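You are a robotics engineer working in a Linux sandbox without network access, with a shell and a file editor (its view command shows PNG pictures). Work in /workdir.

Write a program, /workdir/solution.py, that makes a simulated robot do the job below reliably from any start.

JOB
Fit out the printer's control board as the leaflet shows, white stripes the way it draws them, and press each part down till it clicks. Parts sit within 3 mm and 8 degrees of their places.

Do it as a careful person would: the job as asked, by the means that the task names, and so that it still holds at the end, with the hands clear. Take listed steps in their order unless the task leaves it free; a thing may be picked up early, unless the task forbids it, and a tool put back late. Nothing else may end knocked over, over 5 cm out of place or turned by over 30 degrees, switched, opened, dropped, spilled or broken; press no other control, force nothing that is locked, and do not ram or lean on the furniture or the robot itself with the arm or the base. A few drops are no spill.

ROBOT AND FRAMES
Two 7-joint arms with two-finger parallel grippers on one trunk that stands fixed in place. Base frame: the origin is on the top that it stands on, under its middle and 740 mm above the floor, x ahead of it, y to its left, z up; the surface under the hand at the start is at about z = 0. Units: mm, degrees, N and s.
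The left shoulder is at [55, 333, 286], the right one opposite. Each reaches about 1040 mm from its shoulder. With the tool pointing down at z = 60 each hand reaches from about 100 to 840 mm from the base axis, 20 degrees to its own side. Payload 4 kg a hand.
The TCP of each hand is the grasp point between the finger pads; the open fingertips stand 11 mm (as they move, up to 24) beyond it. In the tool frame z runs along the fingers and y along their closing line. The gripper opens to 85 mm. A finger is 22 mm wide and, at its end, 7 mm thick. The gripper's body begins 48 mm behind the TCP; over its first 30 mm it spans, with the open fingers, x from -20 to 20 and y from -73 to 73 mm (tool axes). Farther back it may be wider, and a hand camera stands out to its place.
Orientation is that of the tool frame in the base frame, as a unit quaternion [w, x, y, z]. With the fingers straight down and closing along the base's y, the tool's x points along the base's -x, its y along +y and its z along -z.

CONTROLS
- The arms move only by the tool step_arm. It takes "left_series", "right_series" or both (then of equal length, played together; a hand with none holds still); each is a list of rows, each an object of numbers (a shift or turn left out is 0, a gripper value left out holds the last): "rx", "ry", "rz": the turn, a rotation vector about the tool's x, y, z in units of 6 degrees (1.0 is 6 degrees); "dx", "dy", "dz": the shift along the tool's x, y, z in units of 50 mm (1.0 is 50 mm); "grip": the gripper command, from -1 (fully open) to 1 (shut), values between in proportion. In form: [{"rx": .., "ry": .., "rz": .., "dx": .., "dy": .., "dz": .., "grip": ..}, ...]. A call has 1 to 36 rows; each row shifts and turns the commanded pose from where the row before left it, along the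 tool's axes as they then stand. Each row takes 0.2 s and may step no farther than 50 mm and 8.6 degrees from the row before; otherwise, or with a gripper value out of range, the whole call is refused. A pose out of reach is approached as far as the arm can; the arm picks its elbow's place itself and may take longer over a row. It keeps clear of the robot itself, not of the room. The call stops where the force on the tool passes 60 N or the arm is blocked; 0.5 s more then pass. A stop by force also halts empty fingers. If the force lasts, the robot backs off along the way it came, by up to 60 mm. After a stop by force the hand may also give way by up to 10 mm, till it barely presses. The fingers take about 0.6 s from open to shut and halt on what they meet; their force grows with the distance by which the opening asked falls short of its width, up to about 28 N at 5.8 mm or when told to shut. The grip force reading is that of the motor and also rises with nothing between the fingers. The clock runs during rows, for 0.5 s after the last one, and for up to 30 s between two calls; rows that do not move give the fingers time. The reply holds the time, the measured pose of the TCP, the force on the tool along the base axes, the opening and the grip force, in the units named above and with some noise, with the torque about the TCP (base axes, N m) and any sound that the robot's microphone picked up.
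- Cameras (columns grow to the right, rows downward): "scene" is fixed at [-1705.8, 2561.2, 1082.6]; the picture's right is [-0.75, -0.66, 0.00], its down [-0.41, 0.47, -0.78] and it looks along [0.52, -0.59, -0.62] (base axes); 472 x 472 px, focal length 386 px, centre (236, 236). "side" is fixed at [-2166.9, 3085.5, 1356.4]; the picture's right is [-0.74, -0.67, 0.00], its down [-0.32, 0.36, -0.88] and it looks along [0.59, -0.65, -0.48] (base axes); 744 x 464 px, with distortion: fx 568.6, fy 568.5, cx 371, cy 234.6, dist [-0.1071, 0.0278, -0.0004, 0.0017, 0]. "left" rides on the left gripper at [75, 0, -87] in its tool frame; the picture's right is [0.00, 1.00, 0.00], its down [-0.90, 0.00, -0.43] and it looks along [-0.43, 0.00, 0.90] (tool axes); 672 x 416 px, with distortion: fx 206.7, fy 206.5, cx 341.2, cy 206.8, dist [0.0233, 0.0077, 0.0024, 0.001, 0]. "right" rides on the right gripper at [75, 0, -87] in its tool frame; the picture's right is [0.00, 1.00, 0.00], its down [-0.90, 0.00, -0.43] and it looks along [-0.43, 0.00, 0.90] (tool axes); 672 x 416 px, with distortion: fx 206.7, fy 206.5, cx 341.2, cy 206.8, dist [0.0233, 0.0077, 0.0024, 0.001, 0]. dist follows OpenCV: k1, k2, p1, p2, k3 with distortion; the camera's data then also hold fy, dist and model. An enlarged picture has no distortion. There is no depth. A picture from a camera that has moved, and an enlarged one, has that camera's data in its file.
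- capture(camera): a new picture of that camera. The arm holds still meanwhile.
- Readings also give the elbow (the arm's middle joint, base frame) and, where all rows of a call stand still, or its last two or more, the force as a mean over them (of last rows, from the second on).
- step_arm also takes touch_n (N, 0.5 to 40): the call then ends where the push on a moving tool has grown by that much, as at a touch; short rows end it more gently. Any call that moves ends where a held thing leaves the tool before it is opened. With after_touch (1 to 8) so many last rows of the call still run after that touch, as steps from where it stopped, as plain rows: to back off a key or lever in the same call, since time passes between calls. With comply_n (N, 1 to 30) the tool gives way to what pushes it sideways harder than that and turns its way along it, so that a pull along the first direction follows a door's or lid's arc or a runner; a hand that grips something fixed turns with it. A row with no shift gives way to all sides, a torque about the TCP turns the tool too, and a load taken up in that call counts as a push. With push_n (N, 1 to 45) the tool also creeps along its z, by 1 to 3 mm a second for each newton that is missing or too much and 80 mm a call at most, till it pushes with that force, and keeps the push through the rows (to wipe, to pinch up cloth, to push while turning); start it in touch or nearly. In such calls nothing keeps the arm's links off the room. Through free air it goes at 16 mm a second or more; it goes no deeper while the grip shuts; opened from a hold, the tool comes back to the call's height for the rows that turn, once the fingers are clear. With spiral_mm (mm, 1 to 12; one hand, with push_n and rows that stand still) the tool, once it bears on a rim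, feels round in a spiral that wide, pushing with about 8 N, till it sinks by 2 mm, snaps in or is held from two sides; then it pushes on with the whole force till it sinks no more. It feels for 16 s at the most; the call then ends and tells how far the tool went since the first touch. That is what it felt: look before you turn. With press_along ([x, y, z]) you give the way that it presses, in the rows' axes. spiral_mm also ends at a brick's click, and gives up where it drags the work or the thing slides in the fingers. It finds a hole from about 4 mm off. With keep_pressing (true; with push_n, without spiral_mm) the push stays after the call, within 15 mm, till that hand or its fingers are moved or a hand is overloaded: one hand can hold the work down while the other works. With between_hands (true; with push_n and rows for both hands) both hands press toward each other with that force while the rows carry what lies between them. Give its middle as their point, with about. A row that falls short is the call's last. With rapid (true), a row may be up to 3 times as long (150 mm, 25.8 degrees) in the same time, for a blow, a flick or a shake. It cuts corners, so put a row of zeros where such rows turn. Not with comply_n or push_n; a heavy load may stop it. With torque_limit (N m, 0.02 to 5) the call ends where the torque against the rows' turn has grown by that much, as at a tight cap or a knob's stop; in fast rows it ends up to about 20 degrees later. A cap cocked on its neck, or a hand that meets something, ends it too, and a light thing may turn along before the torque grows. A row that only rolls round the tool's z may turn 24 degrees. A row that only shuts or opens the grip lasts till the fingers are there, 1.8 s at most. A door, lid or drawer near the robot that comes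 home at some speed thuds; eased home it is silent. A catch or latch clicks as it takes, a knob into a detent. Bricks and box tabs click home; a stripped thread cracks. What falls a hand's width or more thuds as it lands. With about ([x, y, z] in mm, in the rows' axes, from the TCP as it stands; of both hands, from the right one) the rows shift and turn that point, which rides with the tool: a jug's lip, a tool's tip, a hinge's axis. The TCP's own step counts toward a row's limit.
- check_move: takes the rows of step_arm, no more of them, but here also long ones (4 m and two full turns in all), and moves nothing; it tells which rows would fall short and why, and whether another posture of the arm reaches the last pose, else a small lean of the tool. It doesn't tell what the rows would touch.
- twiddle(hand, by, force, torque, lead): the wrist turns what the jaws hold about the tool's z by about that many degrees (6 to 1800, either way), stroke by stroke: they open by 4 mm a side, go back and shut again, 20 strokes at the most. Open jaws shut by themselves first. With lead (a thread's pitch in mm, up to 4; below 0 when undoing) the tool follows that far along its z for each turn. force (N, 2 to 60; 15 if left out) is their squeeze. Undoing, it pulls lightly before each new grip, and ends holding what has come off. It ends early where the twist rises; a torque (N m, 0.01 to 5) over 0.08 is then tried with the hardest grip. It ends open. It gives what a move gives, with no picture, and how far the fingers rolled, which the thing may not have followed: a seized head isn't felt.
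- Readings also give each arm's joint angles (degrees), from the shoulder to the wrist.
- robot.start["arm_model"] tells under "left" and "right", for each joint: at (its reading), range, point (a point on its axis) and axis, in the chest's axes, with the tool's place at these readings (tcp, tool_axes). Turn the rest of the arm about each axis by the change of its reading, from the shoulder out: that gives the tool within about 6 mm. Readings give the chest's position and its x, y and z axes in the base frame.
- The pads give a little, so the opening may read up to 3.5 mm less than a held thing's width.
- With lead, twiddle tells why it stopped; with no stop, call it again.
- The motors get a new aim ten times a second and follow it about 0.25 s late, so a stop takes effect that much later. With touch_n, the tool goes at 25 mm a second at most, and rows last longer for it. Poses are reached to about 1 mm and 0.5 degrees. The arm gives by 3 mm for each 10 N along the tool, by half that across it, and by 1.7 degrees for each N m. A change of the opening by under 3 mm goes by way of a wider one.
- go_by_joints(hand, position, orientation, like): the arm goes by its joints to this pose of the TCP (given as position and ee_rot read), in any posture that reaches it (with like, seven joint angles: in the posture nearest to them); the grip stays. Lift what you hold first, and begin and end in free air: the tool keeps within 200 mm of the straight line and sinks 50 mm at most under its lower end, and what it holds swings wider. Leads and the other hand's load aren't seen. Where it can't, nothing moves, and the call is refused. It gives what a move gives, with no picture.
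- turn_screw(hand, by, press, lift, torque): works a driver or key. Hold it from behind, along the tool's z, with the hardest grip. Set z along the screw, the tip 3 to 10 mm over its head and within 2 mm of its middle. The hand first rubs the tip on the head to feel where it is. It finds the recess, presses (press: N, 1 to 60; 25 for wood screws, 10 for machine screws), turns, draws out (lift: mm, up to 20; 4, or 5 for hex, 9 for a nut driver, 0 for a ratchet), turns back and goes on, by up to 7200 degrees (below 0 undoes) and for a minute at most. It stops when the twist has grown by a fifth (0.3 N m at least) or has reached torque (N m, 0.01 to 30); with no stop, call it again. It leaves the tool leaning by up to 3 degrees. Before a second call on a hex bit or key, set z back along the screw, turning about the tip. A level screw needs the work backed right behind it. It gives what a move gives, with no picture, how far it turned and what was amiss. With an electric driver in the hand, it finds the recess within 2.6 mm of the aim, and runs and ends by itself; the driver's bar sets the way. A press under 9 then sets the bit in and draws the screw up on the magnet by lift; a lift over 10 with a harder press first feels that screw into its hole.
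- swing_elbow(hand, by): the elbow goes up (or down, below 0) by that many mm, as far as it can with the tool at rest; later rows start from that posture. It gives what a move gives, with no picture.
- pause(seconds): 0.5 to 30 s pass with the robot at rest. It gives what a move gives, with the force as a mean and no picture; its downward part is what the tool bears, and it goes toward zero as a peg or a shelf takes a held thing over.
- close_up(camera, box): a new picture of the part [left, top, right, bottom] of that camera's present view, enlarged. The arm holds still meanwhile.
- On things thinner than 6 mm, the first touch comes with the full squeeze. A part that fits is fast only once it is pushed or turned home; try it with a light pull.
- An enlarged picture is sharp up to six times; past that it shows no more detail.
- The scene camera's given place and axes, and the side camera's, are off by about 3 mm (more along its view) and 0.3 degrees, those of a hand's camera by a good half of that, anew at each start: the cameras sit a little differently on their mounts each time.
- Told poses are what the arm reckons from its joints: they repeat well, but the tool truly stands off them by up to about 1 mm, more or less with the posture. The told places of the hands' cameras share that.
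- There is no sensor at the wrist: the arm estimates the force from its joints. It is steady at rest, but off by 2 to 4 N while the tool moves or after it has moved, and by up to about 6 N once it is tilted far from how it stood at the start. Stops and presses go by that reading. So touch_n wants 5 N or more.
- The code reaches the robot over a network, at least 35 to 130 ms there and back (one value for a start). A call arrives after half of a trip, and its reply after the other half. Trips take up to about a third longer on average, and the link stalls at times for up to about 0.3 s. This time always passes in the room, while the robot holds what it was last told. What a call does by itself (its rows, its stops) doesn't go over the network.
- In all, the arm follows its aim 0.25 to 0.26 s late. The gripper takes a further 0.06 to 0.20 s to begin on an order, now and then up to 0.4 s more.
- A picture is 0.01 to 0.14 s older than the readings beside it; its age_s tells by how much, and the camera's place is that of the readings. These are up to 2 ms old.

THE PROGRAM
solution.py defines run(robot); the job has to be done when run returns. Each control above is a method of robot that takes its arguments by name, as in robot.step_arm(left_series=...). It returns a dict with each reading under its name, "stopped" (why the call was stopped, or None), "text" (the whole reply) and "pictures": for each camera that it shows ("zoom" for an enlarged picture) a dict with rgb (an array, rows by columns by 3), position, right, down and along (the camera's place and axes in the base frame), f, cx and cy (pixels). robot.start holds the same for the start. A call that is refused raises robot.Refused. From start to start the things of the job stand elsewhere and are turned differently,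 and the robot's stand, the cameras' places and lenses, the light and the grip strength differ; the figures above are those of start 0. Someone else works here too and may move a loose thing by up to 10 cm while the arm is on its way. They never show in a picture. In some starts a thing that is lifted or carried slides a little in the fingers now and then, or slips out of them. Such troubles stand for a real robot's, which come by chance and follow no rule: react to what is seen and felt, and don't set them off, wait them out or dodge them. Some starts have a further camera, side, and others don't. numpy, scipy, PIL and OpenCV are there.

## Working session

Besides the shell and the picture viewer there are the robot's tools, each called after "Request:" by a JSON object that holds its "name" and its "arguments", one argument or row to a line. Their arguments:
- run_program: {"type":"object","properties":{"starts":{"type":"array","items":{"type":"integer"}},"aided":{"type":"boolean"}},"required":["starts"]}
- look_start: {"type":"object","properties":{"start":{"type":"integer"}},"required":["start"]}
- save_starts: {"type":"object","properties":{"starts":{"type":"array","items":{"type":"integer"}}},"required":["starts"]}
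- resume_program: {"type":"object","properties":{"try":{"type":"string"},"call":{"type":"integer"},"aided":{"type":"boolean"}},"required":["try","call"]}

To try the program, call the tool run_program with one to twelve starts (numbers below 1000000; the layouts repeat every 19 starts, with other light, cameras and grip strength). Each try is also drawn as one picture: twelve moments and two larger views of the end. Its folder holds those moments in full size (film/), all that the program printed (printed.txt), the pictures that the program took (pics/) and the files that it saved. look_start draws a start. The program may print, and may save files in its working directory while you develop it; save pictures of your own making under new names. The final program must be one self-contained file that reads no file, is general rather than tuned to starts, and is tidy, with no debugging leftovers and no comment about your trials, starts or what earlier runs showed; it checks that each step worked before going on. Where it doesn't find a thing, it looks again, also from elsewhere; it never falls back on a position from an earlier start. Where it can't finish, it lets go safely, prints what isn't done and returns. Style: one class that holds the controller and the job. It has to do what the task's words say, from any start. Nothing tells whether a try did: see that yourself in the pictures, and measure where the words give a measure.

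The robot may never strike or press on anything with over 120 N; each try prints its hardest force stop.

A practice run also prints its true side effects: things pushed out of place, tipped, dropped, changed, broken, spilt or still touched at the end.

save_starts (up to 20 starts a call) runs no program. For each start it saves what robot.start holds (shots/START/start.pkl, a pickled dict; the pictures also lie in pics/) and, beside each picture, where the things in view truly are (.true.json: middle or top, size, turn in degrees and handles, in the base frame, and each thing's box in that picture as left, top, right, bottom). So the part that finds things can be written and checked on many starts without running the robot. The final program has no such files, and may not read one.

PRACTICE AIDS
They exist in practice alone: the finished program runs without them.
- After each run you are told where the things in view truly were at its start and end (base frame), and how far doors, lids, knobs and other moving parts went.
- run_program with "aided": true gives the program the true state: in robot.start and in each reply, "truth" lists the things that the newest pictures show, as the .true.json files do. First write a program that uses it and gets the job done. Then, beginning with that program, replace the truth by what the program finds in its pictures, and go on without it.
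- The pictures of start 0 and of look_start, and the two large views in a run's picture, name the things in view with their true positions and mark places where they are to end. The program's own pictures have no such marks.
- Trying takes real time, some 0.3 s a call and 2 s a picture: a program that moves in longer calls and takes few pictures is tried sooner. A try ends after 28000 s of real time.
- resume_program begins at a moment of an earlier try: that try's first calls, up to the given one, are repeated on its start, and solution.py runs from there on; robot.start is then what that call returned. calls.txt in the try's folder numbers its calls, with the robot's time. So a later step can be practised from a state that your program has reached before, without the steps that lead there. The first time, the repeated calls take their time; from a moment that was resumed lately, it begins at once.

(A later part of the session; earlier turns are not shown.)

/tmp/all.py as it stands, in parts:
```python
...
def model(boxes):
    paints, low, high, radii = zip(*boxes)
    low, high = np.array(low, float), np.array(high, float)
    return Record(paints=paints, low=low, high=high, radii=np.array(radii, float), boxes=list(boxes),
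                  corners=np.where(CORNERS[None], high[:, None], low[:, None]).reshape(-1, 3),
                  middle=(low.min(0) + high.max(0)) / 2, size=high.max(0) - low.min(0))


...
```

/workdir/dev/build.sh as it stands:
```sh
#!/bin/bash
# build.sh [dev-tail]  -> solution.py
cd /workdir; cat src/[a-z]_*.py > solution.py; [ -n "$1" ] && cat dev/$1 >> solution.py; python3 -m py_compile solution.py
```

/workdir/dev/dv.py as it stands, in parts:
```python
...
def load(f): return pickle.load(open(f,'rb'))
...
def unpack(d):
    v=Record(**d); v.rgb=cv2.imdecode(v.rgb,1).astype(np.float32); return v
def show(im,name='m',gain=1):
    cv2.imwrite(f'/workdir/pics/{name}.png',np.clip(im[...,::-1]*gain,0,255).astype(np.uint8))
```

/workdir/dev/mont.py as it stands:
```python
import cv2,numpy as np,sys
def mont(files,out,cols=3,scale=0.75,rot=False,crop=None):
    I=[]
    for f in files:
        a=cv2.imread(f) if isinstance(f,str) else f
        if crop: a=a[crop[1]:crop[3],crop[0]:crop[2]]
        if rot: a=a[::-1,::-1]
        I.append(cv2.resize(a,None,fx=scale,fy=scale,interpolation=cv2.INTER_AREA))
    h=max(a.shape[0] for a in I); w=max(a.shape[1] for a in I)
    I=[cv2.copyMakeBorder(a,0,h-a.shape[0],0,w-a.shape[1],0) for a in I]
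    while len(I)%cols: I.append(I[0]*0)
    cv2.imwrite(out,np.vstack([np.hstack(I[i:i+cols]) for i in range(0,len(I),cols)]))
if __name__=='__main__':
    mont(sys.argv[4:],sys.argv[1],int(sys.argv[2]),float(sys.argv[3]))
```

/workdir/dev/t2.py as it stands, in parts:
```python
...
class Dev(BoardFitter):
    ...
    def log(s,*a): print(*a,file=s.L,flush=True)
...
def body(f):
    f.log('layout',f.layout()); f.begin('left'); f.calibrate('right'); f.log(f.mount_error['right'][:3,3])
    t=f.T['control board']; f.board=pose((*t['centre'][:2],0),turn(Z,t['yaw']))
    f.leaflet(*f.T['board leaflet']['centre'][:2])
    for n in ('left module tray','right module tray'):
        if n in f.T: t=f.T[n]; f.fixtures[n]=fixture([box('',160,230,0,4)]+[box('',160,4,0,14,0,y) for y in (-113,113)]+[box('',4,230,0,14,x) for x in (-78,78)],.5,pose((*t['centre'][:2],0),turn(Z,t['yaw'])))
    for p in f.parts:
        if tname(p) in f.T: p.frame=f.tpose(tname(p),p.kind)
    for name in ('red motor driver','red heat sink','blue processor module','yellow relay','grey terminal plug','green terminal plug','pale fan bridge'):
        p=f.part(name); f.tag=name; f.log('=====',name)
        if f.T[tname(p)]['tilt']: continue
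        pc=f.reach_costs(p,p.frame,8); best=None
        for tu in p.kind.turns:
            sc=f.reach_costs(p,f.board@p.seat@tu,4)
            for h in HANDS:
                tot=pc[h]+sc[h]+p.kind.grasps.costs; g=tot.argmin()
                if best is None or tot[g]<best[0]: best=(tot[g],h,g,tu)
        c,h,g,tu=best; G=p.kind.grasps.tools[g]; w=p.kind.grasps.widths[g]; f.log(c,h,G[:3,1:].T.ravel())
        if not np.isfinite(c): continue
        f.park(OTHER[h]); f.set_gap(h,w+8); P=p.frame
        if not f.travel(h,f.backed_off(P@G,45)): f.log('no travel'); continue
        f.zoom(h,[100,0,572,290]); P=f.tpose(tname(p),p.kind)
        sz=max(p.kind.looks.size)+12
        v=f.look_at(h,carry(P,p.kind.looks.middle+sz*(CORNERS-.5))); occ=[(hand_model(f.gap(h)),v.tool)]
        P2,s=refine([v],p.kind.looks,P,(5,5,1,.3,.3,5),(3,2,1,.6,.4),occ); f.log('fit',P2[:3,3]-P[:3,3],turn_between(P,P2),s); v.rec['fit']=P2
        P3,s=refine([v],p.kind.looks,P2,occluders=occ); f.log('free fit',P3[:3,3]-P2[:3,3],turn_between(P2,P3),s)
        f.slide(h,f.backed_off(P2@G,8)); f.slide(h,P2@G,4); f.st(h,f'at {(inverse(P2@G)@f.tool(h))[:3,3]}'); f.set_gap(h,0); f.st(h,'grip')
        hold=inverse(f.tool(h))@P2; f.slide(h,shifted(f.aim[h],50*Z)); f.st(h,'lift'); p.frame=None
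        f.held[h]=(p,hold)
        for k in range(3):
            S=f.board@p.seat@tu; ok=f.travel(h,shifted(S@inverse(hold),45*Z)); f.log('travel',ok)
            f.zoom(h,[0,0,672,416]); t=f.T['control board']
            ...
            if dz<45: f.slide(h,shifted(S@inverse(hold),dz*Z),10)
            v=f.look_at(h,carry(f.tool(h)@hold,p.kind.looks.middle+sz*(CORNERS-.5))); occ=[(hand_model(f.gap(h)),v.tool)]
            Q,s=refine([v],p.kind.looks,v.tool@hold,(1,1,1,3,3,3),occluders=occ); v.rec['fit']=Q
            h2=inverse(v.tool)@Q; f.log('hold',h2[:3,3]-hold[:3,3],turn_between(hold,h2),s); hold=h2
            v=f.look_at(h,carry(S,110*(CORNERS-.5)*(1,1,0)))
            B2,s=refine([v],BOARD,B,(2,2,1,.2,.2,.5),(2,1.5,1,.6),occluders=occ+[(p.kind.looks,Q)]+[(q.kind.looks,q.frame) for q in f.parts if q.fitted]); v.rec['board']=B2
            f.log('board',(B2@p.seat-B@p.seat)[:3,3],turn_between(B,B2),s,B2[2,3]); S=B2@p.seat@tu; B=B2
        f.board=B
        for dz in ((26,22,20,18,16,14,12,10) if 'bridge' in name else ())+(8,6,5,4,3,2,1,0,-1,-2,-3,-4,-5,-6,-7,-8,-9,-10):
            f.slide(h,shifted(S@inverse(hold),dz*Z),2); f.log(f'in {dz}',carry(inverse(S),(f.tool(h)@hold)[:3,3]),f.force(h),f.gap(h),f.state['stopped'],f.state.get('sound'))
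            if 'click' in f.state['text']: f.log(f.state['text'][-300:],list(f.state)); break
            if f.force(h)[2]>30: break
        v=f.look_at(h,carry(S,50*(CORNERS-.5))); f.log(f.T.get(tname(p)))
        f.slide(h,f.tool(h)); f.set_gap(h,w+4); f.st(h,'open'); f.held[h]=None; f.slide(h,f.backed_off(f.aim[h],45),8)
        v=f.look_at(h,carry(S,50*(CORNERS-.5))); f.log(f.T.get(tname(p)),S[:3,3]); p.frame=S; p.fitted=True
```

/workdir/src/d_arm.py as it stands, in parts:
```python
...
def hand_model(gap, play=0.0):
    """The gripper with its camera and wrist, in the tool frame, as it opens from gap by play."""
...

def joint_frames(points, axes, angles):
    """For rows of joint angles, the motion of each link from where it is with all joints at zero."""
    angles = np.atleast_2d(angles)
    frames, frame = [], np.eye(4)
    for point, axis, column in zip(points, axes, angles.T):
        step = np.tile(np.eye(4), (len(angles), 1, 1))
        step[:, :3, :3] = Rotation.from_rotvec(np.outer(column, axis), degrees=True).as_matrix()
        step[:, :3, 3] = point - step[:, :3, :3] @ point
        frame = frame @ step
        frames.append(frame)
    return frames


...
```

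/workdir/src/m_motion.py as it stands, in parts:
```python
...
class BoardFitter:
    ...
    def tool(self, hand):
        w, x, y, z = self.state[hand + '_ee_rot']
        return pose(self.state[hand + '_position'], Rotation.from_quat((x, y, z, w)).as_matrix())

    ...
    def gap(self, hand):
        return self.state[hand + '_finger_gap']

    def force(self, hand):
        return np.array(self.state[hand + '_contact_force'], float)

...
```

```bash
cd /workdir && cat runs/014_start19/log.txt | sed "s/{'chest.*//" | cut -c1-250; echo; cat runs/014_start23/log.txt | sed "s/{'chest.*//" | cut -c1-250
```

```text
layout 0
mount [0.25 0.74 0.92]
[-1.29 -0.74 -0.44]
===== red motor driver
1.7612370530793533 left [-1.    0.    0.    0.    0.   -1.    0.    0.   26.16]
fit [0. 0. 0.] [0. 0. 0.] 0.0
free fit [0. 0. 0.] [0. 0. 0.] 0.0
at [-0.06  0.41  0.16] t 28.3 p [400.6 650.9  36. ] F [0.7 0.  1.2] gap 27.6 0.0 None 
grip t 29.3 p [400.6 650.8  36. ] F [1.1 0.  1.8] gap 18.7 41.6 None 
lift t 30.5 p [401.  650.8  86.3] F [ 0.   0.5 -0.1] gap 18.7 41.4 None 
travel True
hold [-0.  0.  0.] [0. 0. 0.] 0.0
board [0. 0. 0.] [0. 0. 0.] 0.0 0.0
hold [0. 0. 0.] [ 0.  0. -0.] 0.0
board [0. 0. 0.] [0. 0. 0.] 0.0 0.0
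in 8 [-0.1   0.08  7.9 ] [-0.5  1.2  1.6] 18.7 None None
in 6 [ 0.51 -0.13  6.5 ] [-0.9  0.5  0.6] 18.7 None None
in 5 [ 0.29 -0.15  5.5 ] [-1.8 -0.1  2. ] 18.7 None None
in 4 [ 0.45 -0.04  4.3 ] [-0.5  1.   0.8] 18.7 None None
in 3 [ 0.56 -0.21  3.3 ] [-0.1  1.5  1.2] 18.7 None None
in 2 [ 0.65 -0.15  2.3 ] [0.3 0.4 1.1] 18.7 None None
in 1 [ 0.56 -0.21  1.4 ] [-0.7 -0.2  1.1] 18.7 None None
in 0 [ 0.62 -0.29  1.2 ] [-0.9 -0.7  3.1] 18.7 None None
in -1 [ 0.82 -0.14  0.1 ] [-0.5  1.7  3.6] 18.7 None None
in -2 [ 0.81 -0.09  0.1 ] [-1.1  1.8  6.1] 18.7 None None
in -3 [ 0.81 -0.09  0.1 ] [-1.9  1.7  8.9] 18.7 None None
in -4 [ 0.82 -0.14  0.1 ] [-2.2  1.3 11.5] 18.7 None None
in -5 [ 0.82 -0.14  0.1 ] [-2.7  1.2 14.1] 18.7 None None
in -6 [ 0.82 -0.14  0.1 ] [-2.8  1.2 16.6] 18.7 None None
in -7 [ 0.82 -0.14  0.1 ] [-3.2  1.1 19.2] 18.7 None None
in -8 [ 0.82 -0.14  0.1 ] [-3.7  0.6 21.6] 18.7 None None
in -9 [ 0.81 -0.09  0.1 ] [-4.3  0.7 24.5] 18.7 None None
in -10 [ 0.81 -0.09  0.1 ] [-4.2  0.7 26.6] 18.7 None None
{'name': 'red motor driver', 'centre': [332.0, 492.0, 32.0], 'size': [19.0, 25.0, 14.0], 'yaw': 57.0, 'tilt': 0, 'foot_top_z': [25.0, 39.0]}
open t 53.0 p [331.8 491.9  56.7] F [0.3 1.2 1.1] gap 23.1 0.0 None 
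{'name': 'red motor driver', 'centre': [332.0, 492.0, 32.0], 'size': [19.0, 25.0, 14.0], 'yaw': 57.0, 'tilt': 0, 'foot_top_z': [25.0, 39.0]} [331.55 491.76  30.6 ]
===== red heat sink
1.103206025941813 left [-1.    0.    0.    0.    0.   -1.    0.    0.   26.99]
fit [0. 0. 0.] [0. 0. 0.] 0.0
free fit [0. 0. 0.] [0. 0. 0.] 0.0
at [-0.4  -0.31  0.19] t 64.3 p [244.5 826.9  27.3] F [-1.   0.6  2.6] gap 21.3 0.0 None 
grip t 65.3 p [244.5 826.8  27.2] F [-0.4  1.1  2. ] gap 12.7 41.6 None 
lift t 66.5 p [244.9 827.3  77.5] F [-0.6  1.6  0.6] gap 12.7 42.0 None 
travel True
hold [0. 0. 0.] [ 0. -0.  0.] 0.0
board [0. 0. 0.] [0. 0. 0.] 0.0 0.0
hold [-0.  0.  0.] [ 0. -0. -0.] 0.0
board [0. 0. 0.] [0. 0. 0.] 0.0 0.0
in 8 [-0.17 -0.04  7.9 ] [-0.2  0.2  2. ] 12.7 None None
in 6 [-0.14  0.1   6.1 ] [-0.7  1.2  2.8] 12.7 None None
in 5 [-0.18  0.37  5.2 ] [-0.2  0.1  1.6] 12.7 None None
in 4 [-0.18  0.37  4.  ] [1.3 0.8 0.6] 12.7 None None
in 3 [-0.33  0.21  2.8 ] [0.8 0.7 0.2] 12.7 None None
in 2 [-0.17  0.32  2.2 ] [0.7 0.5 0.5] 12.7 None None
in 1 [-0.05  0.51  1.1 ] [0.7 0.8 0.1] 12.7 None None
in 0 [0.   0.43 1.1 ] [0.1 0.9 2.9] 12.7 None None
in -1 [0.   0.43 1.1 ] [-1.   0.2  5.4] 12.7 None None
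in -2 [0.   0.43 1.1 ] [-1.6  0.1  8.2] 12.7 None None
in -3 [0.   0.43 1.1 ] [-2.2  0.  11.2] 12.7 None None
in -4 [0.   0.43 1.1 ] [-2.7 -0.4 13.5] 12.7 None None
in -5 [0.   0.43 1.1 ] [-3.1 -0.9 16.3] 12.7 None None
in -6 [0.05 0.44 1.  ] [-3.8 -0.9 18.7] 12.7 None None
in -7 [0.05 0.44 1.  ] [-4.  -1.3 21.2] 12.7 None None
in -8 [0.05 0.44 1.  ] [-4.3 -1.9 23.6] 12.7 None None
in -9 [0.05 0.44 1.  ] [-5.  -2.1 25.9] 12.7 None None
in -10 [0.07 0.39 1.  ] [-5.3 -2.  28.3] 12.7 None None
{'name': 'red heat sink', 'centre': [333.0, 490.0, 44.0], 'size': [13.0, 13.0, 13.0], 'yaw': 57.0, 'tilt': 0, 'foot_top_z': [37.0, 50.0]}
open t 88.9 p [332.6 491.3  64.2] F [1.  0.8 0.7] gap 16.9 0.0 None 
{'name': 'red heat sink', 'centre': [333.0, 490.0, 44.0], 'size': [13.0, 13.0, 13.0], 'yaw': 57.0, 'tilt': 0, 'foot_top_z': [37.0, 50.0]} [333.23 490.67  36.6 ]
===== blue processor module
3.0146238742679996 left [ 1.    0.    0.    0.    0.   -1.    0.    0.   26.03]
fit [0. 0. 0.] [0. 0. 0.] 0.0
free fit [0. 0. 0.] [0. 0. 0.] 0.0
at [0.07 0.21 0.23] t 97.5 p [346.9 300.8  31.5] F [0.2 1.5 1.5] gap 29.6 0.0 None 
grip t 98.5 p [346.9 300.8  31.7] F [0.8 0.6 1.7] gap 22.1 41.7 None 
lift t 99.7 p [346.9 301.7  82. ] F [ 0.2 -0.1 -0.1] gap 22.1 42.3 None 
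travel True
hold [-0.  0.  0.] [ 0. -0.  0.] 0.0
board [0. 0. 0.] [0. 0. 0.] 0.0 0.0
hold [ 0.  0. -0.] [0. 0. 0.] 0.0
board [0. 0. 0.] [0. 0. 0.] 0.0 0.0
in 8 [ 0.26 -0.3   7.8 ] [0.8 0.  1. ] 22.1 None None
in 6 [ 0.15 -0.04  7.2 ] [-0.8  0.7  2.9] 22.1 None None
in 5 [ 0.34 -0.61  6.3 ] [-0.4 -0.4  4. ] 22.1 None None
in 4 [ 0.2  -0.58  5.4 ] [-0.2 -0.9  5.3] 22.1 None None
in 3 [ 0.31 -0.65  5.2 ] [-1.1 -0.7  6.5] 22.1 None None
in 2 [ 0.2  -0.48  4.4 ] [-0.8 -0.4  7.8] 22.1 None None
in 1 [ 0.25 -0.56  4.  ] [-0.3 -0.9  9.3] 22.1 None None
in 0 [ 0.39 -0.59  3.9 ] [-0.5 -1.1  9.4] 22.1 None None
in -1 [ 0.05 -0.81  3.1 ] [-0.7 -1.2 10.8] 22.1 None None
in -2 [ 0.54 -0.67  1.2 ] [-0.4 -2.  10.7] 22.1 None None
in -3 [ 0.37 -0.83  0.2 ] [-1.3 -1.1 11.2] 22.1 None None
in -4 [ 0.37 -0.83  0.1 ] [-1.7 -1.2 13.2] 22.1 None None
in -5 [ 0.37 -0.83  0.1 ] [-2.  -1.3 15.9] 22.1 None None
in -6 [ 0.37 -0.83  0.1 ] [-2.2 -1.3 18.4] 22.1 None None
in -7 [ 0.35 -0.78  0.1 ] [-2.8 -1.4 21.2] 22.1 None None
in -8 [ 0.37 -0.83  0.  ] [-3.4 -1.3 23.7] 22.1 None None
in -9 [ 0.37 -0.83  0.  ] [-3.8 -1.5 25.9] 22.1 None None
in -10 [ 0.37 -0.83  0.  ] [-3.9 -1.7 28.7] 22.1 None None
{'name': 'processor module', 'centre': [371.0, 447.0, 32.0], 'size': [22.0, 42.0, 15.0], 'yaw': 57.0, 'tilt': 0, 'foot_top_z': [25.0, 40.0]}
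open t 128.1 p [371.4 447.3  56.5] F [0.6 0.  2.4] gap 26.0 0.0 None 
{'name': 'processor module', 'centre': [371.0, 447.0, 32.0], 'size': [22.0, 42.0, 15.0], 'yaw': 57.0, 'tilt': 0, 'foot_top_z': [25.0, 40.0]} [370.64 447.29  30.6 ]
===== yellow relay
0.9000439641508472 left [-1.    0.    0.    0.    0.26 -0.97  0.   -2.73 30.79]
fit [0. 0. 0.] [0. 0. 0.] 0.0
free fit [0. 0. 0.] [0. 0. 0.] 0.0
at [-0.45  0.07  0.22] t 143.2 p [164.2 100.9  36.7] F [-0.5 -0.3  1. ] gap 27.3 0.0 None 
grip t 144.4 p [164.2 100.9  36.8] F [-0.7 -0.2  0.6] gap 19.2 41.3 None 
lift t 145.7 p [164.3 100.9  87. ] F [-0.8  0.6 -1.5] gap 19.2 41.8 None 
travel True
hold [-0. -0. -0.] [ 0.  0. -0.] 0.0
board [0. 0. 0.] [0. 0. 0.] 0.0 0.0
hold [-0.  0.  0.] [-0. -0. -0.] 0.0
board [0. 0. 0.] [0. 0. 0.] 0.0 0.0
in 8 [0.19 0.05 7.8 ] [-0.7 -0.7  2.4] 18.7 None None
in 6 [ 0.48 -0.53  6.69] [1.1 0.9 3.8] 18.7 None None
in 5 [ 0.58 -0.7   5.69] [0.6 0.2 5.4] 18.7 None None
in 4 [ 0.51 -0.65  5.6 ] [1.4 1.7 7. ] 18.7 None None
in 3 [ 0.66 -0.22  5.  ] [0.  0.8 8.4] 18.7 None None
in 2 [ 0.59 -0.23  4.9 ] [0.5 1.5 8.1] 18.7 None None
in 1 [ 0.46 -0.11  4.  ] [-0.7 -0.2  8.7] 18.7 None None
in 0 [ 0.46 -0.11  3.6 ] [-1.  -0.6  8.8] 18.7 None None
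in -1 [0.36 0.16 3.  ] [-0.9 -0.3 11. ] 18.7 None None
in -2 [0.44 0.11 1.2 ] [-1.5 -0.3 10.8] 18.7 None None
in -3 [ 0.52 -0.09  0.5 ] [-0.5  1.4 13.3] 18.7 None None
in -4 [ 0.52 -0.19  0.4 ] [-1.7 -0.8 15.3] 18.7 None None
in -5 [ 0.52 -0.19  0.4 ] [-2.4 -1.1 17.6] 18.7 None None
in -6 [ 0.52 -0.19  0.4 ] [-2.9 -1.2 19.8] 18.7 None None
in -7 [ 0.58 -0.18  0.4 ] [-2.3 -0.1 22.2] 18.7 None None
in -8 [ 0.56 -0.12  0.4 ] [-3.6 -1.9 24.5] 18.7 None None
in -9 [ 0.58 -0.17  0.4 ] [-3.5 -0.5 27. ] 18.7 None None
in -10 [ 0.61 -0.19  0.31] [-4.6 -1.6 29.1] 18.7 None None
{'name': 'bed relay', 'centre': [391.0, 477.0, 37.0], 'size': [19.0, 22.0, 24.0], 'yaw': 57.0, 'tilt': 0, 'foot_top_z': [25.0, 49.0]}
open t 169.7 p [392.5 476.4  60.8] F [-0.1 -0.3  2.3] gap 22.9 0.1 None 
{'name': 'bed relay', 'centre': [391.0, 477.0, 37.0], 'size': [19.0, 22.0, 24.0], 'yaw': 57.0, 'tilt': 0, 'foot_top_z': [25.0, 49.0]} [390.25 477.49  30.6 ]
===== grey terminal plug
1.2103922519204395 left [ 0.   -1.    0.    0.    0.   -1.    0.    0.   26.85]
fit [0. 0. 0.] [0. 0. 0.] 0.0
free fit [0. 0. 0.] [0. 0. 0.] 0.0
at [ 0.08 -0.01 -0.45] t 180.6 p [355.  167.9  37.7] F [0.3 0.2 3.6] gap 23.9 0.1 None 
grip t 182.0 p [355.1 167.9  38. ] F [0.4 1.2 4. ] gap 16.1 42.4 None 
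lift t 183.2 p [354.5 167.9  87.6] F [-1.1  1.2 -0.4] gap 16.1 41.3 None 
travel True
hold [ 0.  0. -0.] [0. 0. 0.] 0.0
board [0. 0. 0.] [0. 0. 0.] 0.0 0.0
hold [ 0. -0. -0.] [0. 0. 0.] 0.0
board [0. 0. 0.] [0. 0. 0.] 0.0 0.0
in 8 [ 0.18 -0.39  8.3 ] [-0.3  1.6  0.1] 16.1 None None
in 6 [ 0.18 -0.39  6.9 ] [0.3 0.6 2.3] 16.1 None None
in 5 [ 0.18 -0.39  6.5 ] [0.3 0.7 2.7] 16.1 None None
in 4 [-0.07 -0.19  5.5 ] [-0.6 -0.7  6. ] 16.1 None None
in 3 [-0.07 -0.19  5.3 ] [-0.5 -0.9  6.4] 16.1 None None
in 2 [ 0.32 -0.05  4.6 ] [-0.9 -1.3  6.7] 16.1 None None
in 1 [ 0.32 -0.05  4.2 ] [-1.  -0.8  7.5] 16.1 None None
in 0 [0.41 0.   3.7 ] [-1.3 -1.3  9.5] 16.1 None None
in -1 [0.41 0.   3.5 ] [-1.7 -1.3 10.3] 16.1 None None
in -2 [ 0.1  -0.08  1.7 ] [-1.7 -0.5  8.9] 16.1 None None
in -3 [ 0.21 -0.25  0.9 ] [-1.  -0.1  8.3] 16.1 None None
in -4 [ 0.21 -0.25  0.7 ] [-0.9 -0.6 10.7] 16.1 None None
in -5 [ 0.21 -0.25  0.6 ] [-1.1 -1.4 13.2] 16.1 None None
in -6 [ 0.21 -0.25  0.6 ] [-1.8 -1.8 15.7] 16.1 None None
in -7 [ 0.21 -0.25  0.6 ] [-2.5 -1.7 17.9] 16.1 None None
in -8 [ 0.21 -0.25  0.6 ] [-2.8 -2.  20.1] 16.1 None None
in -9 [ 0.21 -0.25  0.5 ] [-3.2 -1.9 22.5] 16.1 None None
in -10 [ 0.21 -0.25  0.5 ] [-3.4 -2.  25.1] 16.1 None None
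{'name': 'grey terminal plug', 'centre': [394.0, 516.0, 36.0], 'size': [16.0, 16.0, 23.0], 'yaw': 57.0, 'tilt': 0, 'foot_top_z': [25.0, 48.0]}
open t 210.1 p [393.8 515.9  58.8] F [0.2 1.1 1.1] gap 19.5 0.1 None 
{'name': 'grey terminal plug', 'centre': [394.0, 516.0, 36.0], 'size': [16.0, 16.0, 23.0], 'yaw': 57.0, 'tilt': 0, 'foot_top_z': [25.0, 48.0]} [393.67 515.81  30.6 ]
===== green terminal plug
1.5831348898626016 left [ 0.   -1.    0.    0.    0.   -1.    0.    0.   30.35]
fit [0. 0. 0.] [0. 0. 0.] 0.0
free fit [0. 0. 0.] [0. 0. 0.] 0.0
at [-0.12 -0.21  0.05] t 222.0 p [425.8 310.8  36.7] F [0.  0.5 3. ] gap 23.7 0.0 None 
grip t 223.2 p [425.8 310.8  36.7] F [0.3 1.2 1.5] gap 16.1 41.6 None 
lift t 224.4 p [425.5 311.2  87. ] F [-0.2 -0.5  0.4] gap 16.1 41.7 None 
travel True
hold [ 0. -0. -0.] [-0. -0.  0.] 0.0
board [0. 0. 0.] [0. 0. 0.] 0.0 0.0
hold [0. 0. 0.] [-0.  0.  0.] 0.0
board [0. 0. 0.] [0. 0. 0.] 0.0 0.0
in 8 [-0.24  0.31  8.3 ] [0.1 0.7 0.9] 16.1 None None
in 6 [ 0.47 -0.31  7.  ] [0.6 0.2 2.2] 16.1 None None
in 5 [ 0.48 -0.06  6.  ] [ 0.7 -0.4  3.4] 16.1 None None
in 4 [ 0.31 -0.17  5.3 ] [ 0.7 -0.4  5.1] 16.1 None None
in 3 [ 0.31 -0.17  5.1 ] [ 0.7 -0.1  5.9] 16.1 None None
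in 2 [ 0.58 -0.23  4.6 ] [ 0.3 -0.6  6.7] 16.1 None None
in 1 [ 0.58 -0.23  4.3 ] [-0.3 -1.4  7.4] 16.1 None None
in 0 [ 0.61 -0.45  3.7 ] [ 0.  -1.  10.2] 16.1 None None
in -1 [ 0.61 -0.45  3.4 ] [-0.7 -0.1 10.5] 16.1 None None
in -2 [ 0.66 -0.54  2.9 ] [-1.8 -0.6 12.7] 16.1 None None
in -3 [ 0.58 -0.59  0.4 ] [-1.4 -0.1 11.6] 16.1 None None
in -4 [ 0.58 -0.59  0.4 ] [-1.6 -0.3 12.3] 16.1 None None
in -5 [ 0.58 -0.59  0.3 ] [-2.2 -0.3 14.8] 16.1 None None
in -6 [ 0.61 -0.54  0.3 ] [-2.5 -0.3 17.2] 16.1 None None
in -7 [ 0.61 -0.54  0.3 ] [-3.  -0.4 19.1] 16.1 None None
in -8 [ 0.61 -0.54  0.2 ] [-3.9 -0.3 21.4] 16.1 None None
in -9 [ 0.58 -0.68  0.2 ] [-4.7 -0.4 23.6] 16.1 None None
in -10 [ 0.58 -0.68  0.2 ] [-5.2 -0.6 25.6] 16.1 None None
{'name': 'green terminal plug', 'centre': [422.0, 498.0, 36.0], 'size': [16.0, 16.0, 23.0], 'yaw': 57.0, 'tilt': 0, 'foot_top_z': [25.0, 48.0]}
open t 248.7 p [421.9 498.   61. ] F [-0.8  0.5  0.8] gap 19.5 0.1 None 
{'name': 'green terminal plug', 'centre': [422.0, 498.0, 36.0], 'size': [16.0, 16.0, 23.0], 'yaw': 57.0, 'tilt': 0, 'foot_top_z': [25.0, 48.0]} [421.35 497.83  30.6 ]
===== pale fan bridge
1.9094957446379384 left [ 0.    1.    0.    0.26  0.   -0.97 -2.86  0.   45.69]
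fit [0. 0. 0.] [0. 0. 0.] 0.0
free fit [0. 0. 0.] [0. 0. 0.] 0.0
at [-0.15  0.02 -0.18] t 267.8 p [594.6 811.3  46.4] F [-0.6 -0.5  1.5] gap 51.5 0.1 None 
grip t 269.3 p [594.  811.1  45.6] F [-0.4 -0.4  0.7] gap 43.9 41.9 None 
lift t 270.5 p [594.5 811.   96.2] F [-0.4  0.6 -0.9] gap 43.9 41.8 None 
travel True
hold [ 0.  0. -0.] [ 0. -0. -0.] 0.0
board [0. 0. 0.] [0. 0. 0.] 0.0 0.0
hold [ 0. -0. -0.] [-0.  0. -0.] 0.0
board [0. 0. 0.] [0. 0. 0.] 0.0 0.0
in 26 [ 0.46 -0.53 25.4 ] [ 0.4 -0.1  0.7] 43.9 None None
in 22 [ 0.28 -0.42 21.4 ] [0.4 0.2 1.7] 43.9 None None
in 20 [ 0.26 -0.35 19.91] [0.6 1.4 1.3] 43.9 None None
in 18 [ 0.44 -0.31 18.  ] [0.  0.5 1.2] 43.9 None None
in 16 [-0.08 -0.06 16.  ] [1.2 0.5 2.1] 43.9 None None
in 14 [-0.17 -0.11 13.3 ] [0.9 0.1 1.8] 43.9 None None
in 12 [-0.17 -0.47 12.1 ] [ 0.  -1.   1.1] 43.9 None None
in 10 [-0.   -0.36  9.8 ] [0.7 0.2 1.3] 43.9 None None
in 8 [ 0.14 -0.39  8.2 ] [ 0.5 -0.2  1.3] 43.9 None None
in 6 [-0.22 -0.39  6.  ] [-0.2  0.1  2.1] 43.9 None None
in 5 [ 0.05 -0.45  4.7 ] [0.6 0.2 1.2] 43.9 None None
in 4 [ 0.05 -0.45  4.6 ] [0.3 0.3 1.3] 43.9 None None
in 3 [-0.19 -0.25  3.  ] [0.8 1.5 1.5] 43.9 None None
in 2 [-0.11 -0.19  2.2 ] [0.4 0.1 1.7] 43.9 None None
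in 1 [-0.17 -0.11  2.  ] [ 0.1 -0.2  4. ] 43.9 None None
in 0 [-0.59 -0.32  1.2 ] [ 0.8 -0.2  5.1] 43.9 None None
in -1 [-0.59 -0.32  1.2 ] [ 0.8 -0.8  7.7] 43.9 None None
in -2 [-0.59 -0.32  1.2 ] [ 0.6 -1.  10.3] 43.9 None None
in -3 [-0.59 -0.32  1.2 ] [ 0.  -1.1 12.5] 43.9 None None
in -4 [-0.59 -0.32  1.2 ] [-0.1 -1.6 15.2] 43.9 None None
in -5 [-0.59 -0.32  1.2 ] [-0.5 -2.  17.7] 43.9 None None
in -6 [-0.59 -0.32  1.2 ] [-0.8 -1.8 20.1] 43.9 None None
in -7 [-0.59 -0.32  1.1 ] [-1.2 -1.9 22.6] 43.9 None None
in -8 [-0.59 -0.32  1.1 ] [-1.5 -1.9 25.6] 43.9 None None
in -9 [-0.59 -0.32  1.1 ] [-1.9 -2.2 28.4] 43.9 None None
in -10 [-0.59 -0.32  1.1 ] [-2.1 -1.8 31. ] 43.9 None None
{'name': 'fan bridge', 'centre': [323.0, 478.0, 46.0], 'size': [162.0, 44.0, 47.0], 'yaw': -123.0, 'tilt': 0, 'foot_top_z': [22.0, 69.0]}
open t 311.1 p [325.2 481.1  67.1] F [0.8 0.5 2.4] gap 48.4 0.2 None 
{'name': 'fan bridge', 'centre': [323.0, 478.0, 46.0], 'size': [162.0, 44.0, 47.0], 'yaw': -123.0, 'tilt': 0, 'foot_top_z': [22.0, 69.0]} [322.84 478.34  21.6 ]

layout 4
mount [-0.8   1.18 -1.24]
[ 1.29 -0.19 -1.1 ]
===== red motor driver
9.242775826036425 right [ -1.     0.     0.     0.     0.5   -0.87   0.   -14.03  27.3 ]
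fit [0. 0. 0.] [0. 0. 0.] 0.0
free fit [0. 0. 0.] [0. 0. 0.] 0.0
at [ 0.01  0.08 -0.12] t 39.1 p [144.4 268.   33.4] F [ 0.3 -2.5  0.3] gap 27.3 0.0 None 
grip t 40.3 p [144.3 268.1  33.3] F [ 0.3 -2.5  0.4] gap 18.7 21.6 None 
lift t 41.5 p [143.9 268.1  83.4] F [ 0.8 -0.1  0.6] gap 18.7 22.0 None 
travel False
```

```bash
cd /workdir && cat > /tmp/a.py <<'E'
exec(open('/workdir/dev/dv.py').read())
d=load('runs/014_start23/data.pkl'); V=[unpack(v) for v in d['views']][-3:]
print([v.tool[:3,3] for v in V],[v.gap for v in V])
d=load('runs/014_start19/data.pkl'); W=[unpack(v) for v in d['views']]
print([(i,v.tag[:8]) for i,v in enumerate(W)])
show(np.vstack([np.hstack([v.rgb for v in V]),np.hstack([W[i].rgb for i in (5,7,8)]),np.hstack([W[i].rgb for i in (9,10,12)])])[::1,::1],gain=1.2)
E
python3 /tmp/a.py
```

```text
[array([150.2, 258.2,  76.2]), array([150.2, 258.2,  76.2]), array([432.9,  86.2, 103. ])] [27.3, 27.3, 0.0]
[(0, 'finger'), (1, 'finger'), (2, 'finger'), (3, 'finger'), (4, 'red moto'), (5, 'red moto'), (6, 'red moto'), (7, 'red moto'), (8, 'red moto'), (9, 'red moto'), (10, 'red moto'), (11, 'red moto'), (12, 'red moto'), (13, 'red heat'), (14, 'red heat'), (15, 'red heat'), (16, 'red heat'), (17, 'red heat'), (18, 'red heat'), (19, 'red heat'), (20, 'red heat'), (21, 'red heat'), (22, 'blue pro'), (23, 'blue pro'), (24, 'blue pro'), (25, 'blue pro'), (26, 'blue pro'), (27, 'blue pro'), (28, 'blue pro'), (29, 'blue pro'), (30, 'blue pro'), (31, 'yellow r'), (32, 'yellow r'), (33, 'yellow r'), (34, 'yellow r'), (35, 'yellow r'), (36, 'yellow r'), (37, 'yellow r'), (38, 'yellow r'), (39, 'yellow r'), (40, 'grey ter'), (41, 'grey ter'), (42, 'grey ter'), (43, 'grey ter'), (44, 'grey ter'), (45, 'grey ter'), (46, 'grey ter'), (47, 'grey ter'), (48, 'grey ter'),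 (49, 'green te'), (50, 'green te'), (51, 'green te'), (52, 'green te'), (53, 'green te'), (54, 'green te'), (55, 'green te'), (56, 'green te'), (57, 'green te'), (58, 'pale fan'), (59, 'pale fan'), (60, 'pale fan'), (61, 'pale fan'), (62, 'pale fan'), (63, 'pale fan'), (64, 'pale fan'), (65, 'pale fan'), (66, 'pale fan')]
```

View /workdir/pics/m.png

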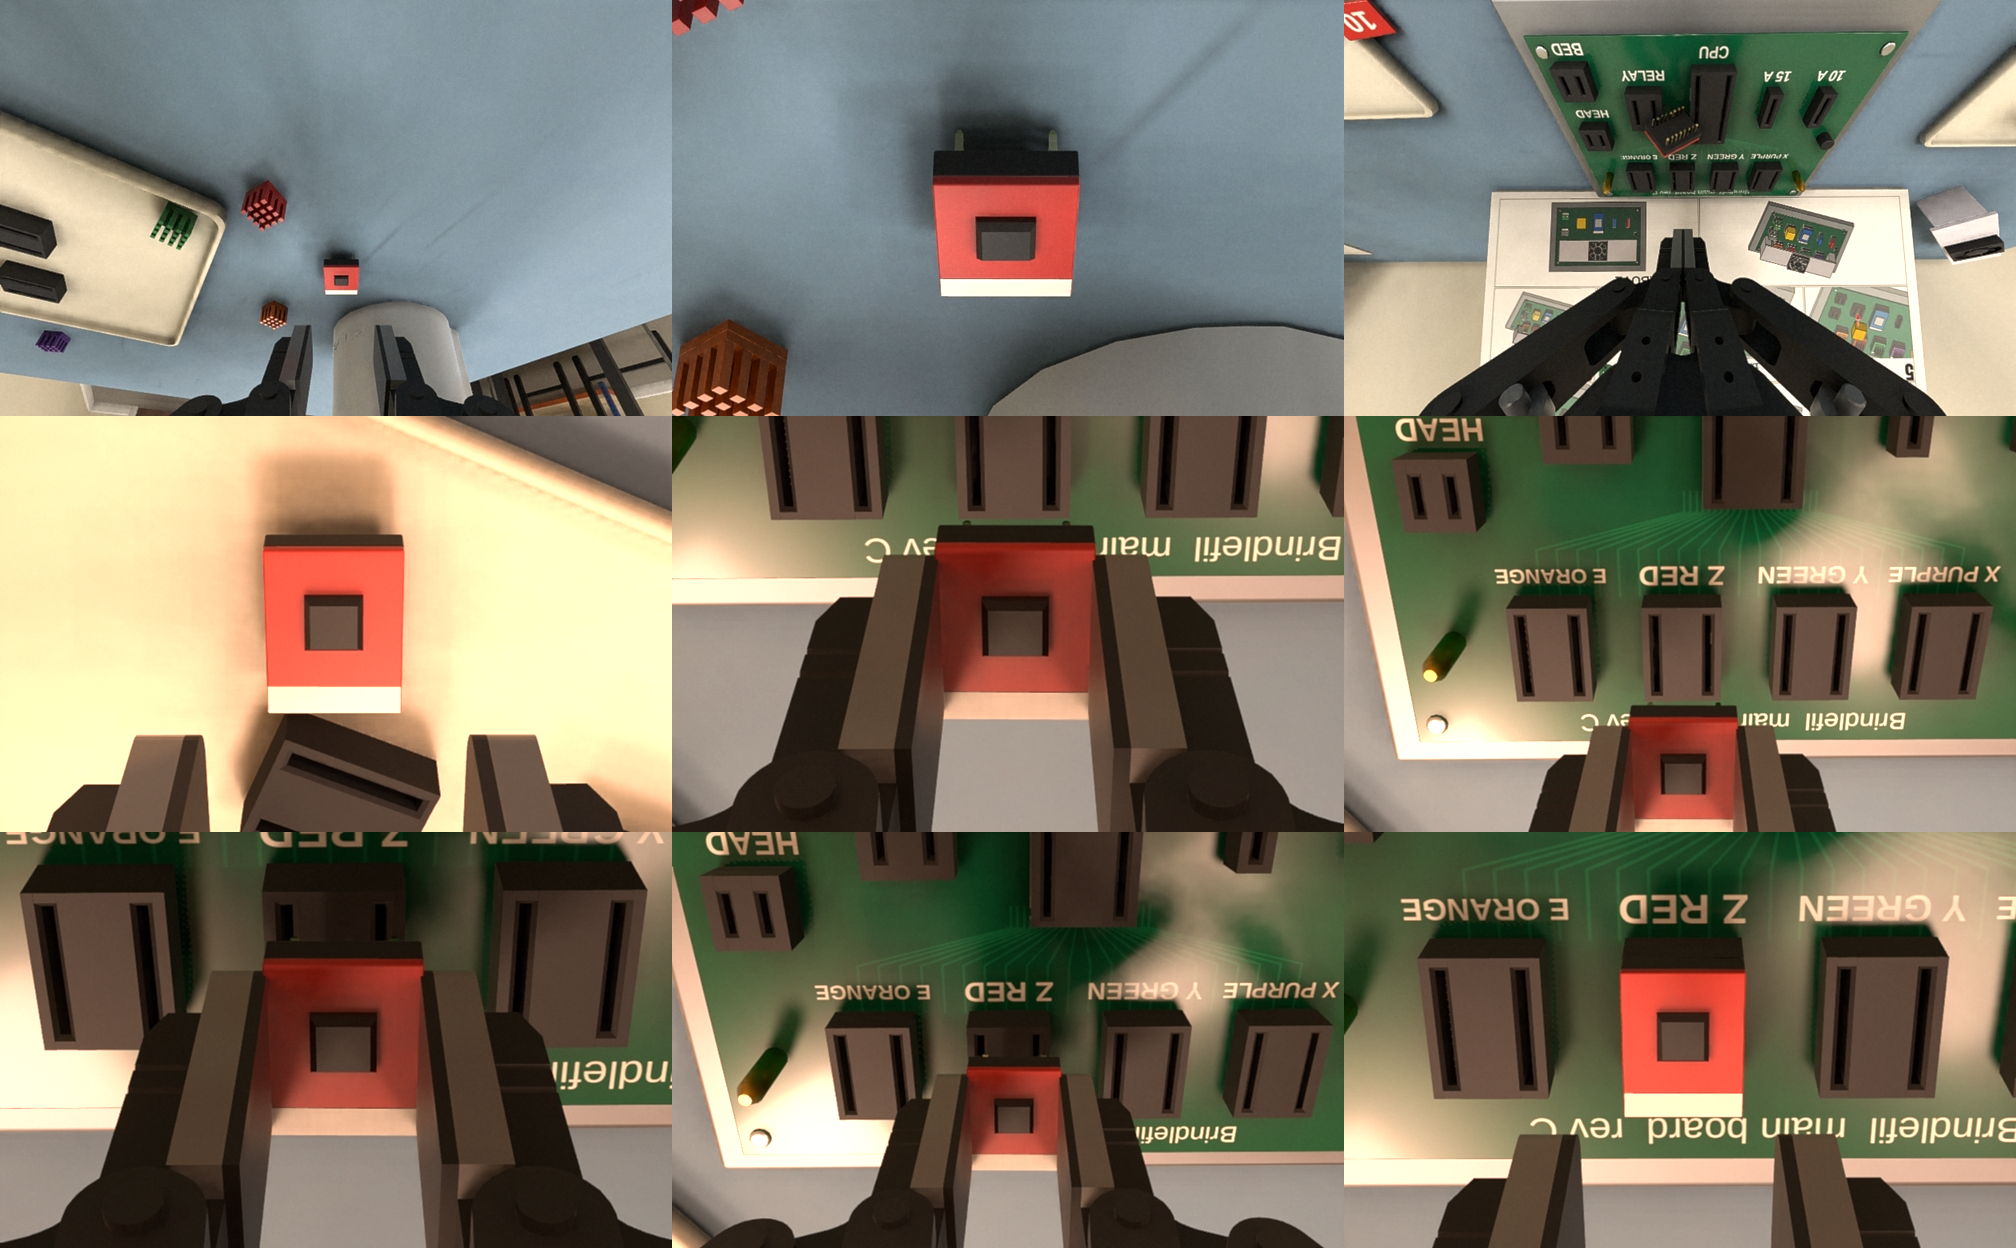

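```bash
cd /workdir && python3 - <<'E'
s=open('src/d_arm.py').read()
s=s.replace('''def joint_frames(''','''def finger_model(gap):
    """What the hand's own camera sees of it."""
    return model([one for one in hand_model(gap).boxes if one[0] != 'hand'])


def joint_frames(''',1)
open('src/d_arm.py','w').write(s)
s=open('dev/t2.py').read()
s=s.replace("hand_model(f.gap(h))","finger_model(f.gap(h))")
s=s.replace("""        for dz in ((26,22,20,18,16,14,12,10) if 'bridge' in name else ())+(8,6,5,4,3,2,1,0,-1,-2,-3,-4,-5,-6,-7,-8,-9,-10):""","""        for dz in (8,5,2,-1,-4,-7,-10,-13,-16,-4,0,2,4,6,8,10,4,0,-4,-8,-12):""")
s=s.replace("f.state.get('sound'))","[l for l in f.state['text'].split('\\n') if not l.startswith(('left','right','chest','time','truth'))][:3] if dz!=-10 else f.state['text'][:1500])")
s=s.replace("            if 'click' in f.state['text']: f.log(f.state['text'][-300:],list(f.state)); break\n            if f.force(h)[2]>30: break\n","")
s=s.replace("'yellow relay','grey terminal plug','green terminal plug','pale fan bridge'","'grey terminal plug','pale fan bridge'")
open('dev/t2.py','w').write(s)
E
dev/build.sh t2.py && echo ok
```

```text
ok
```

Request:
{"name": "run_program", "arguments": {
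  "starts": [19],
  "aided": true
}}

```text
start 19: the program ran to its end; ended at 270 s after 217 calls; force stops 0; side effects: none; picture: runs/015_start19/film.png
truly, at the start (base frame, mm): control board middle [348.0, 462.0, 21.0], turned 57.0 degrees; purple motor driver middle [490.0, 369.0, 7.0], turned 169.0 degrees; red motor driver middle [401.0, 651.0, 11.0], turned 23.0 degrees; orange motor driver middle [213.0, 657.0, 7.0], turned -109.0 degrees; processor module middle [347.0, 301.0, 7.0], turned -136.0 degrees; bed relay middle [165.0, 103.0, 12.0], turned -19.0 degrees; blue fuse middle [468.0, 314.0, 3.0], turned 63.0 degrees; red fuse middle [296.0, 177.0, 7.0], turned -142.0 degrees; green terminal plug middle [426.0, 311.0, 12.0], turned 111.0 degrees; grey terminal plug middle [355.0, 168.0, 16.0], turned -129.0 degrees; purple heat sink middle [507.0, 706.0, 7.0], turned -12.0 degrees; green heat sink middle [175.0, 595.0, 7.0], turned -137.0 degrees; red heat sink middle [245.0, 827.0, 7.0], turned 139.0 degrees; orange heat sink middle [337.0, 846.0, 7.0], turned -125.0 degrees; fan bridge middle [594.0, 814.0, 24.0], turned 103.0 degrees; yellow plug middle [387.0, 22.0, 8.0], turned 0.0 degrees
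truly, at the end (base frame, mm): control board middle [348.0, 461.0, 21.0], turned 57.0 degrees; red motor driver middle [332.0, 491.0, 32.0], turned 57.0 degrees; orange motor driver middle [213.0, 657.0, 7.0], turned -109.0 degrees; processor module middle [396.0, 489.0, 32.0], turned 61.0 degrees; bed relay middle [165.0, 103.0, 12.0], turned -19.0 degrees; blue fuse middle [468.0, 314.0, 3.0], turned 63.0 degrees; red fuse middle [297.0, 177.0, 7.0], turned -142.0 degrees; green terminal plug middle [426.0, 311.0, 12.0], turned 111.0 degrees; grey terminal plug middle [394.0, 515.0, 37.0], turned 57.0 degrees; purple heat sink middle [507.0, 706.0, 7.0], turned -12.0 degrees; green heat sink middle [175.0, 595.0, 7.0], turned -137.0 degrees; red heat sink middle [333.0, 490.0, 44.0], turned 57.0 degrees; orange heat sink middle [337.0, 846.0, 7.0], turned -125.0 degrees; fan bridge middle [323.0, 477.0, 46.0], turned -123.0 degrees; left module tray middle [368.0, 700.0, 7.0], turned -90.0 degrees; board leaflet middle [626.0, 450.0, 133.0], turned -90.0 degrees
```

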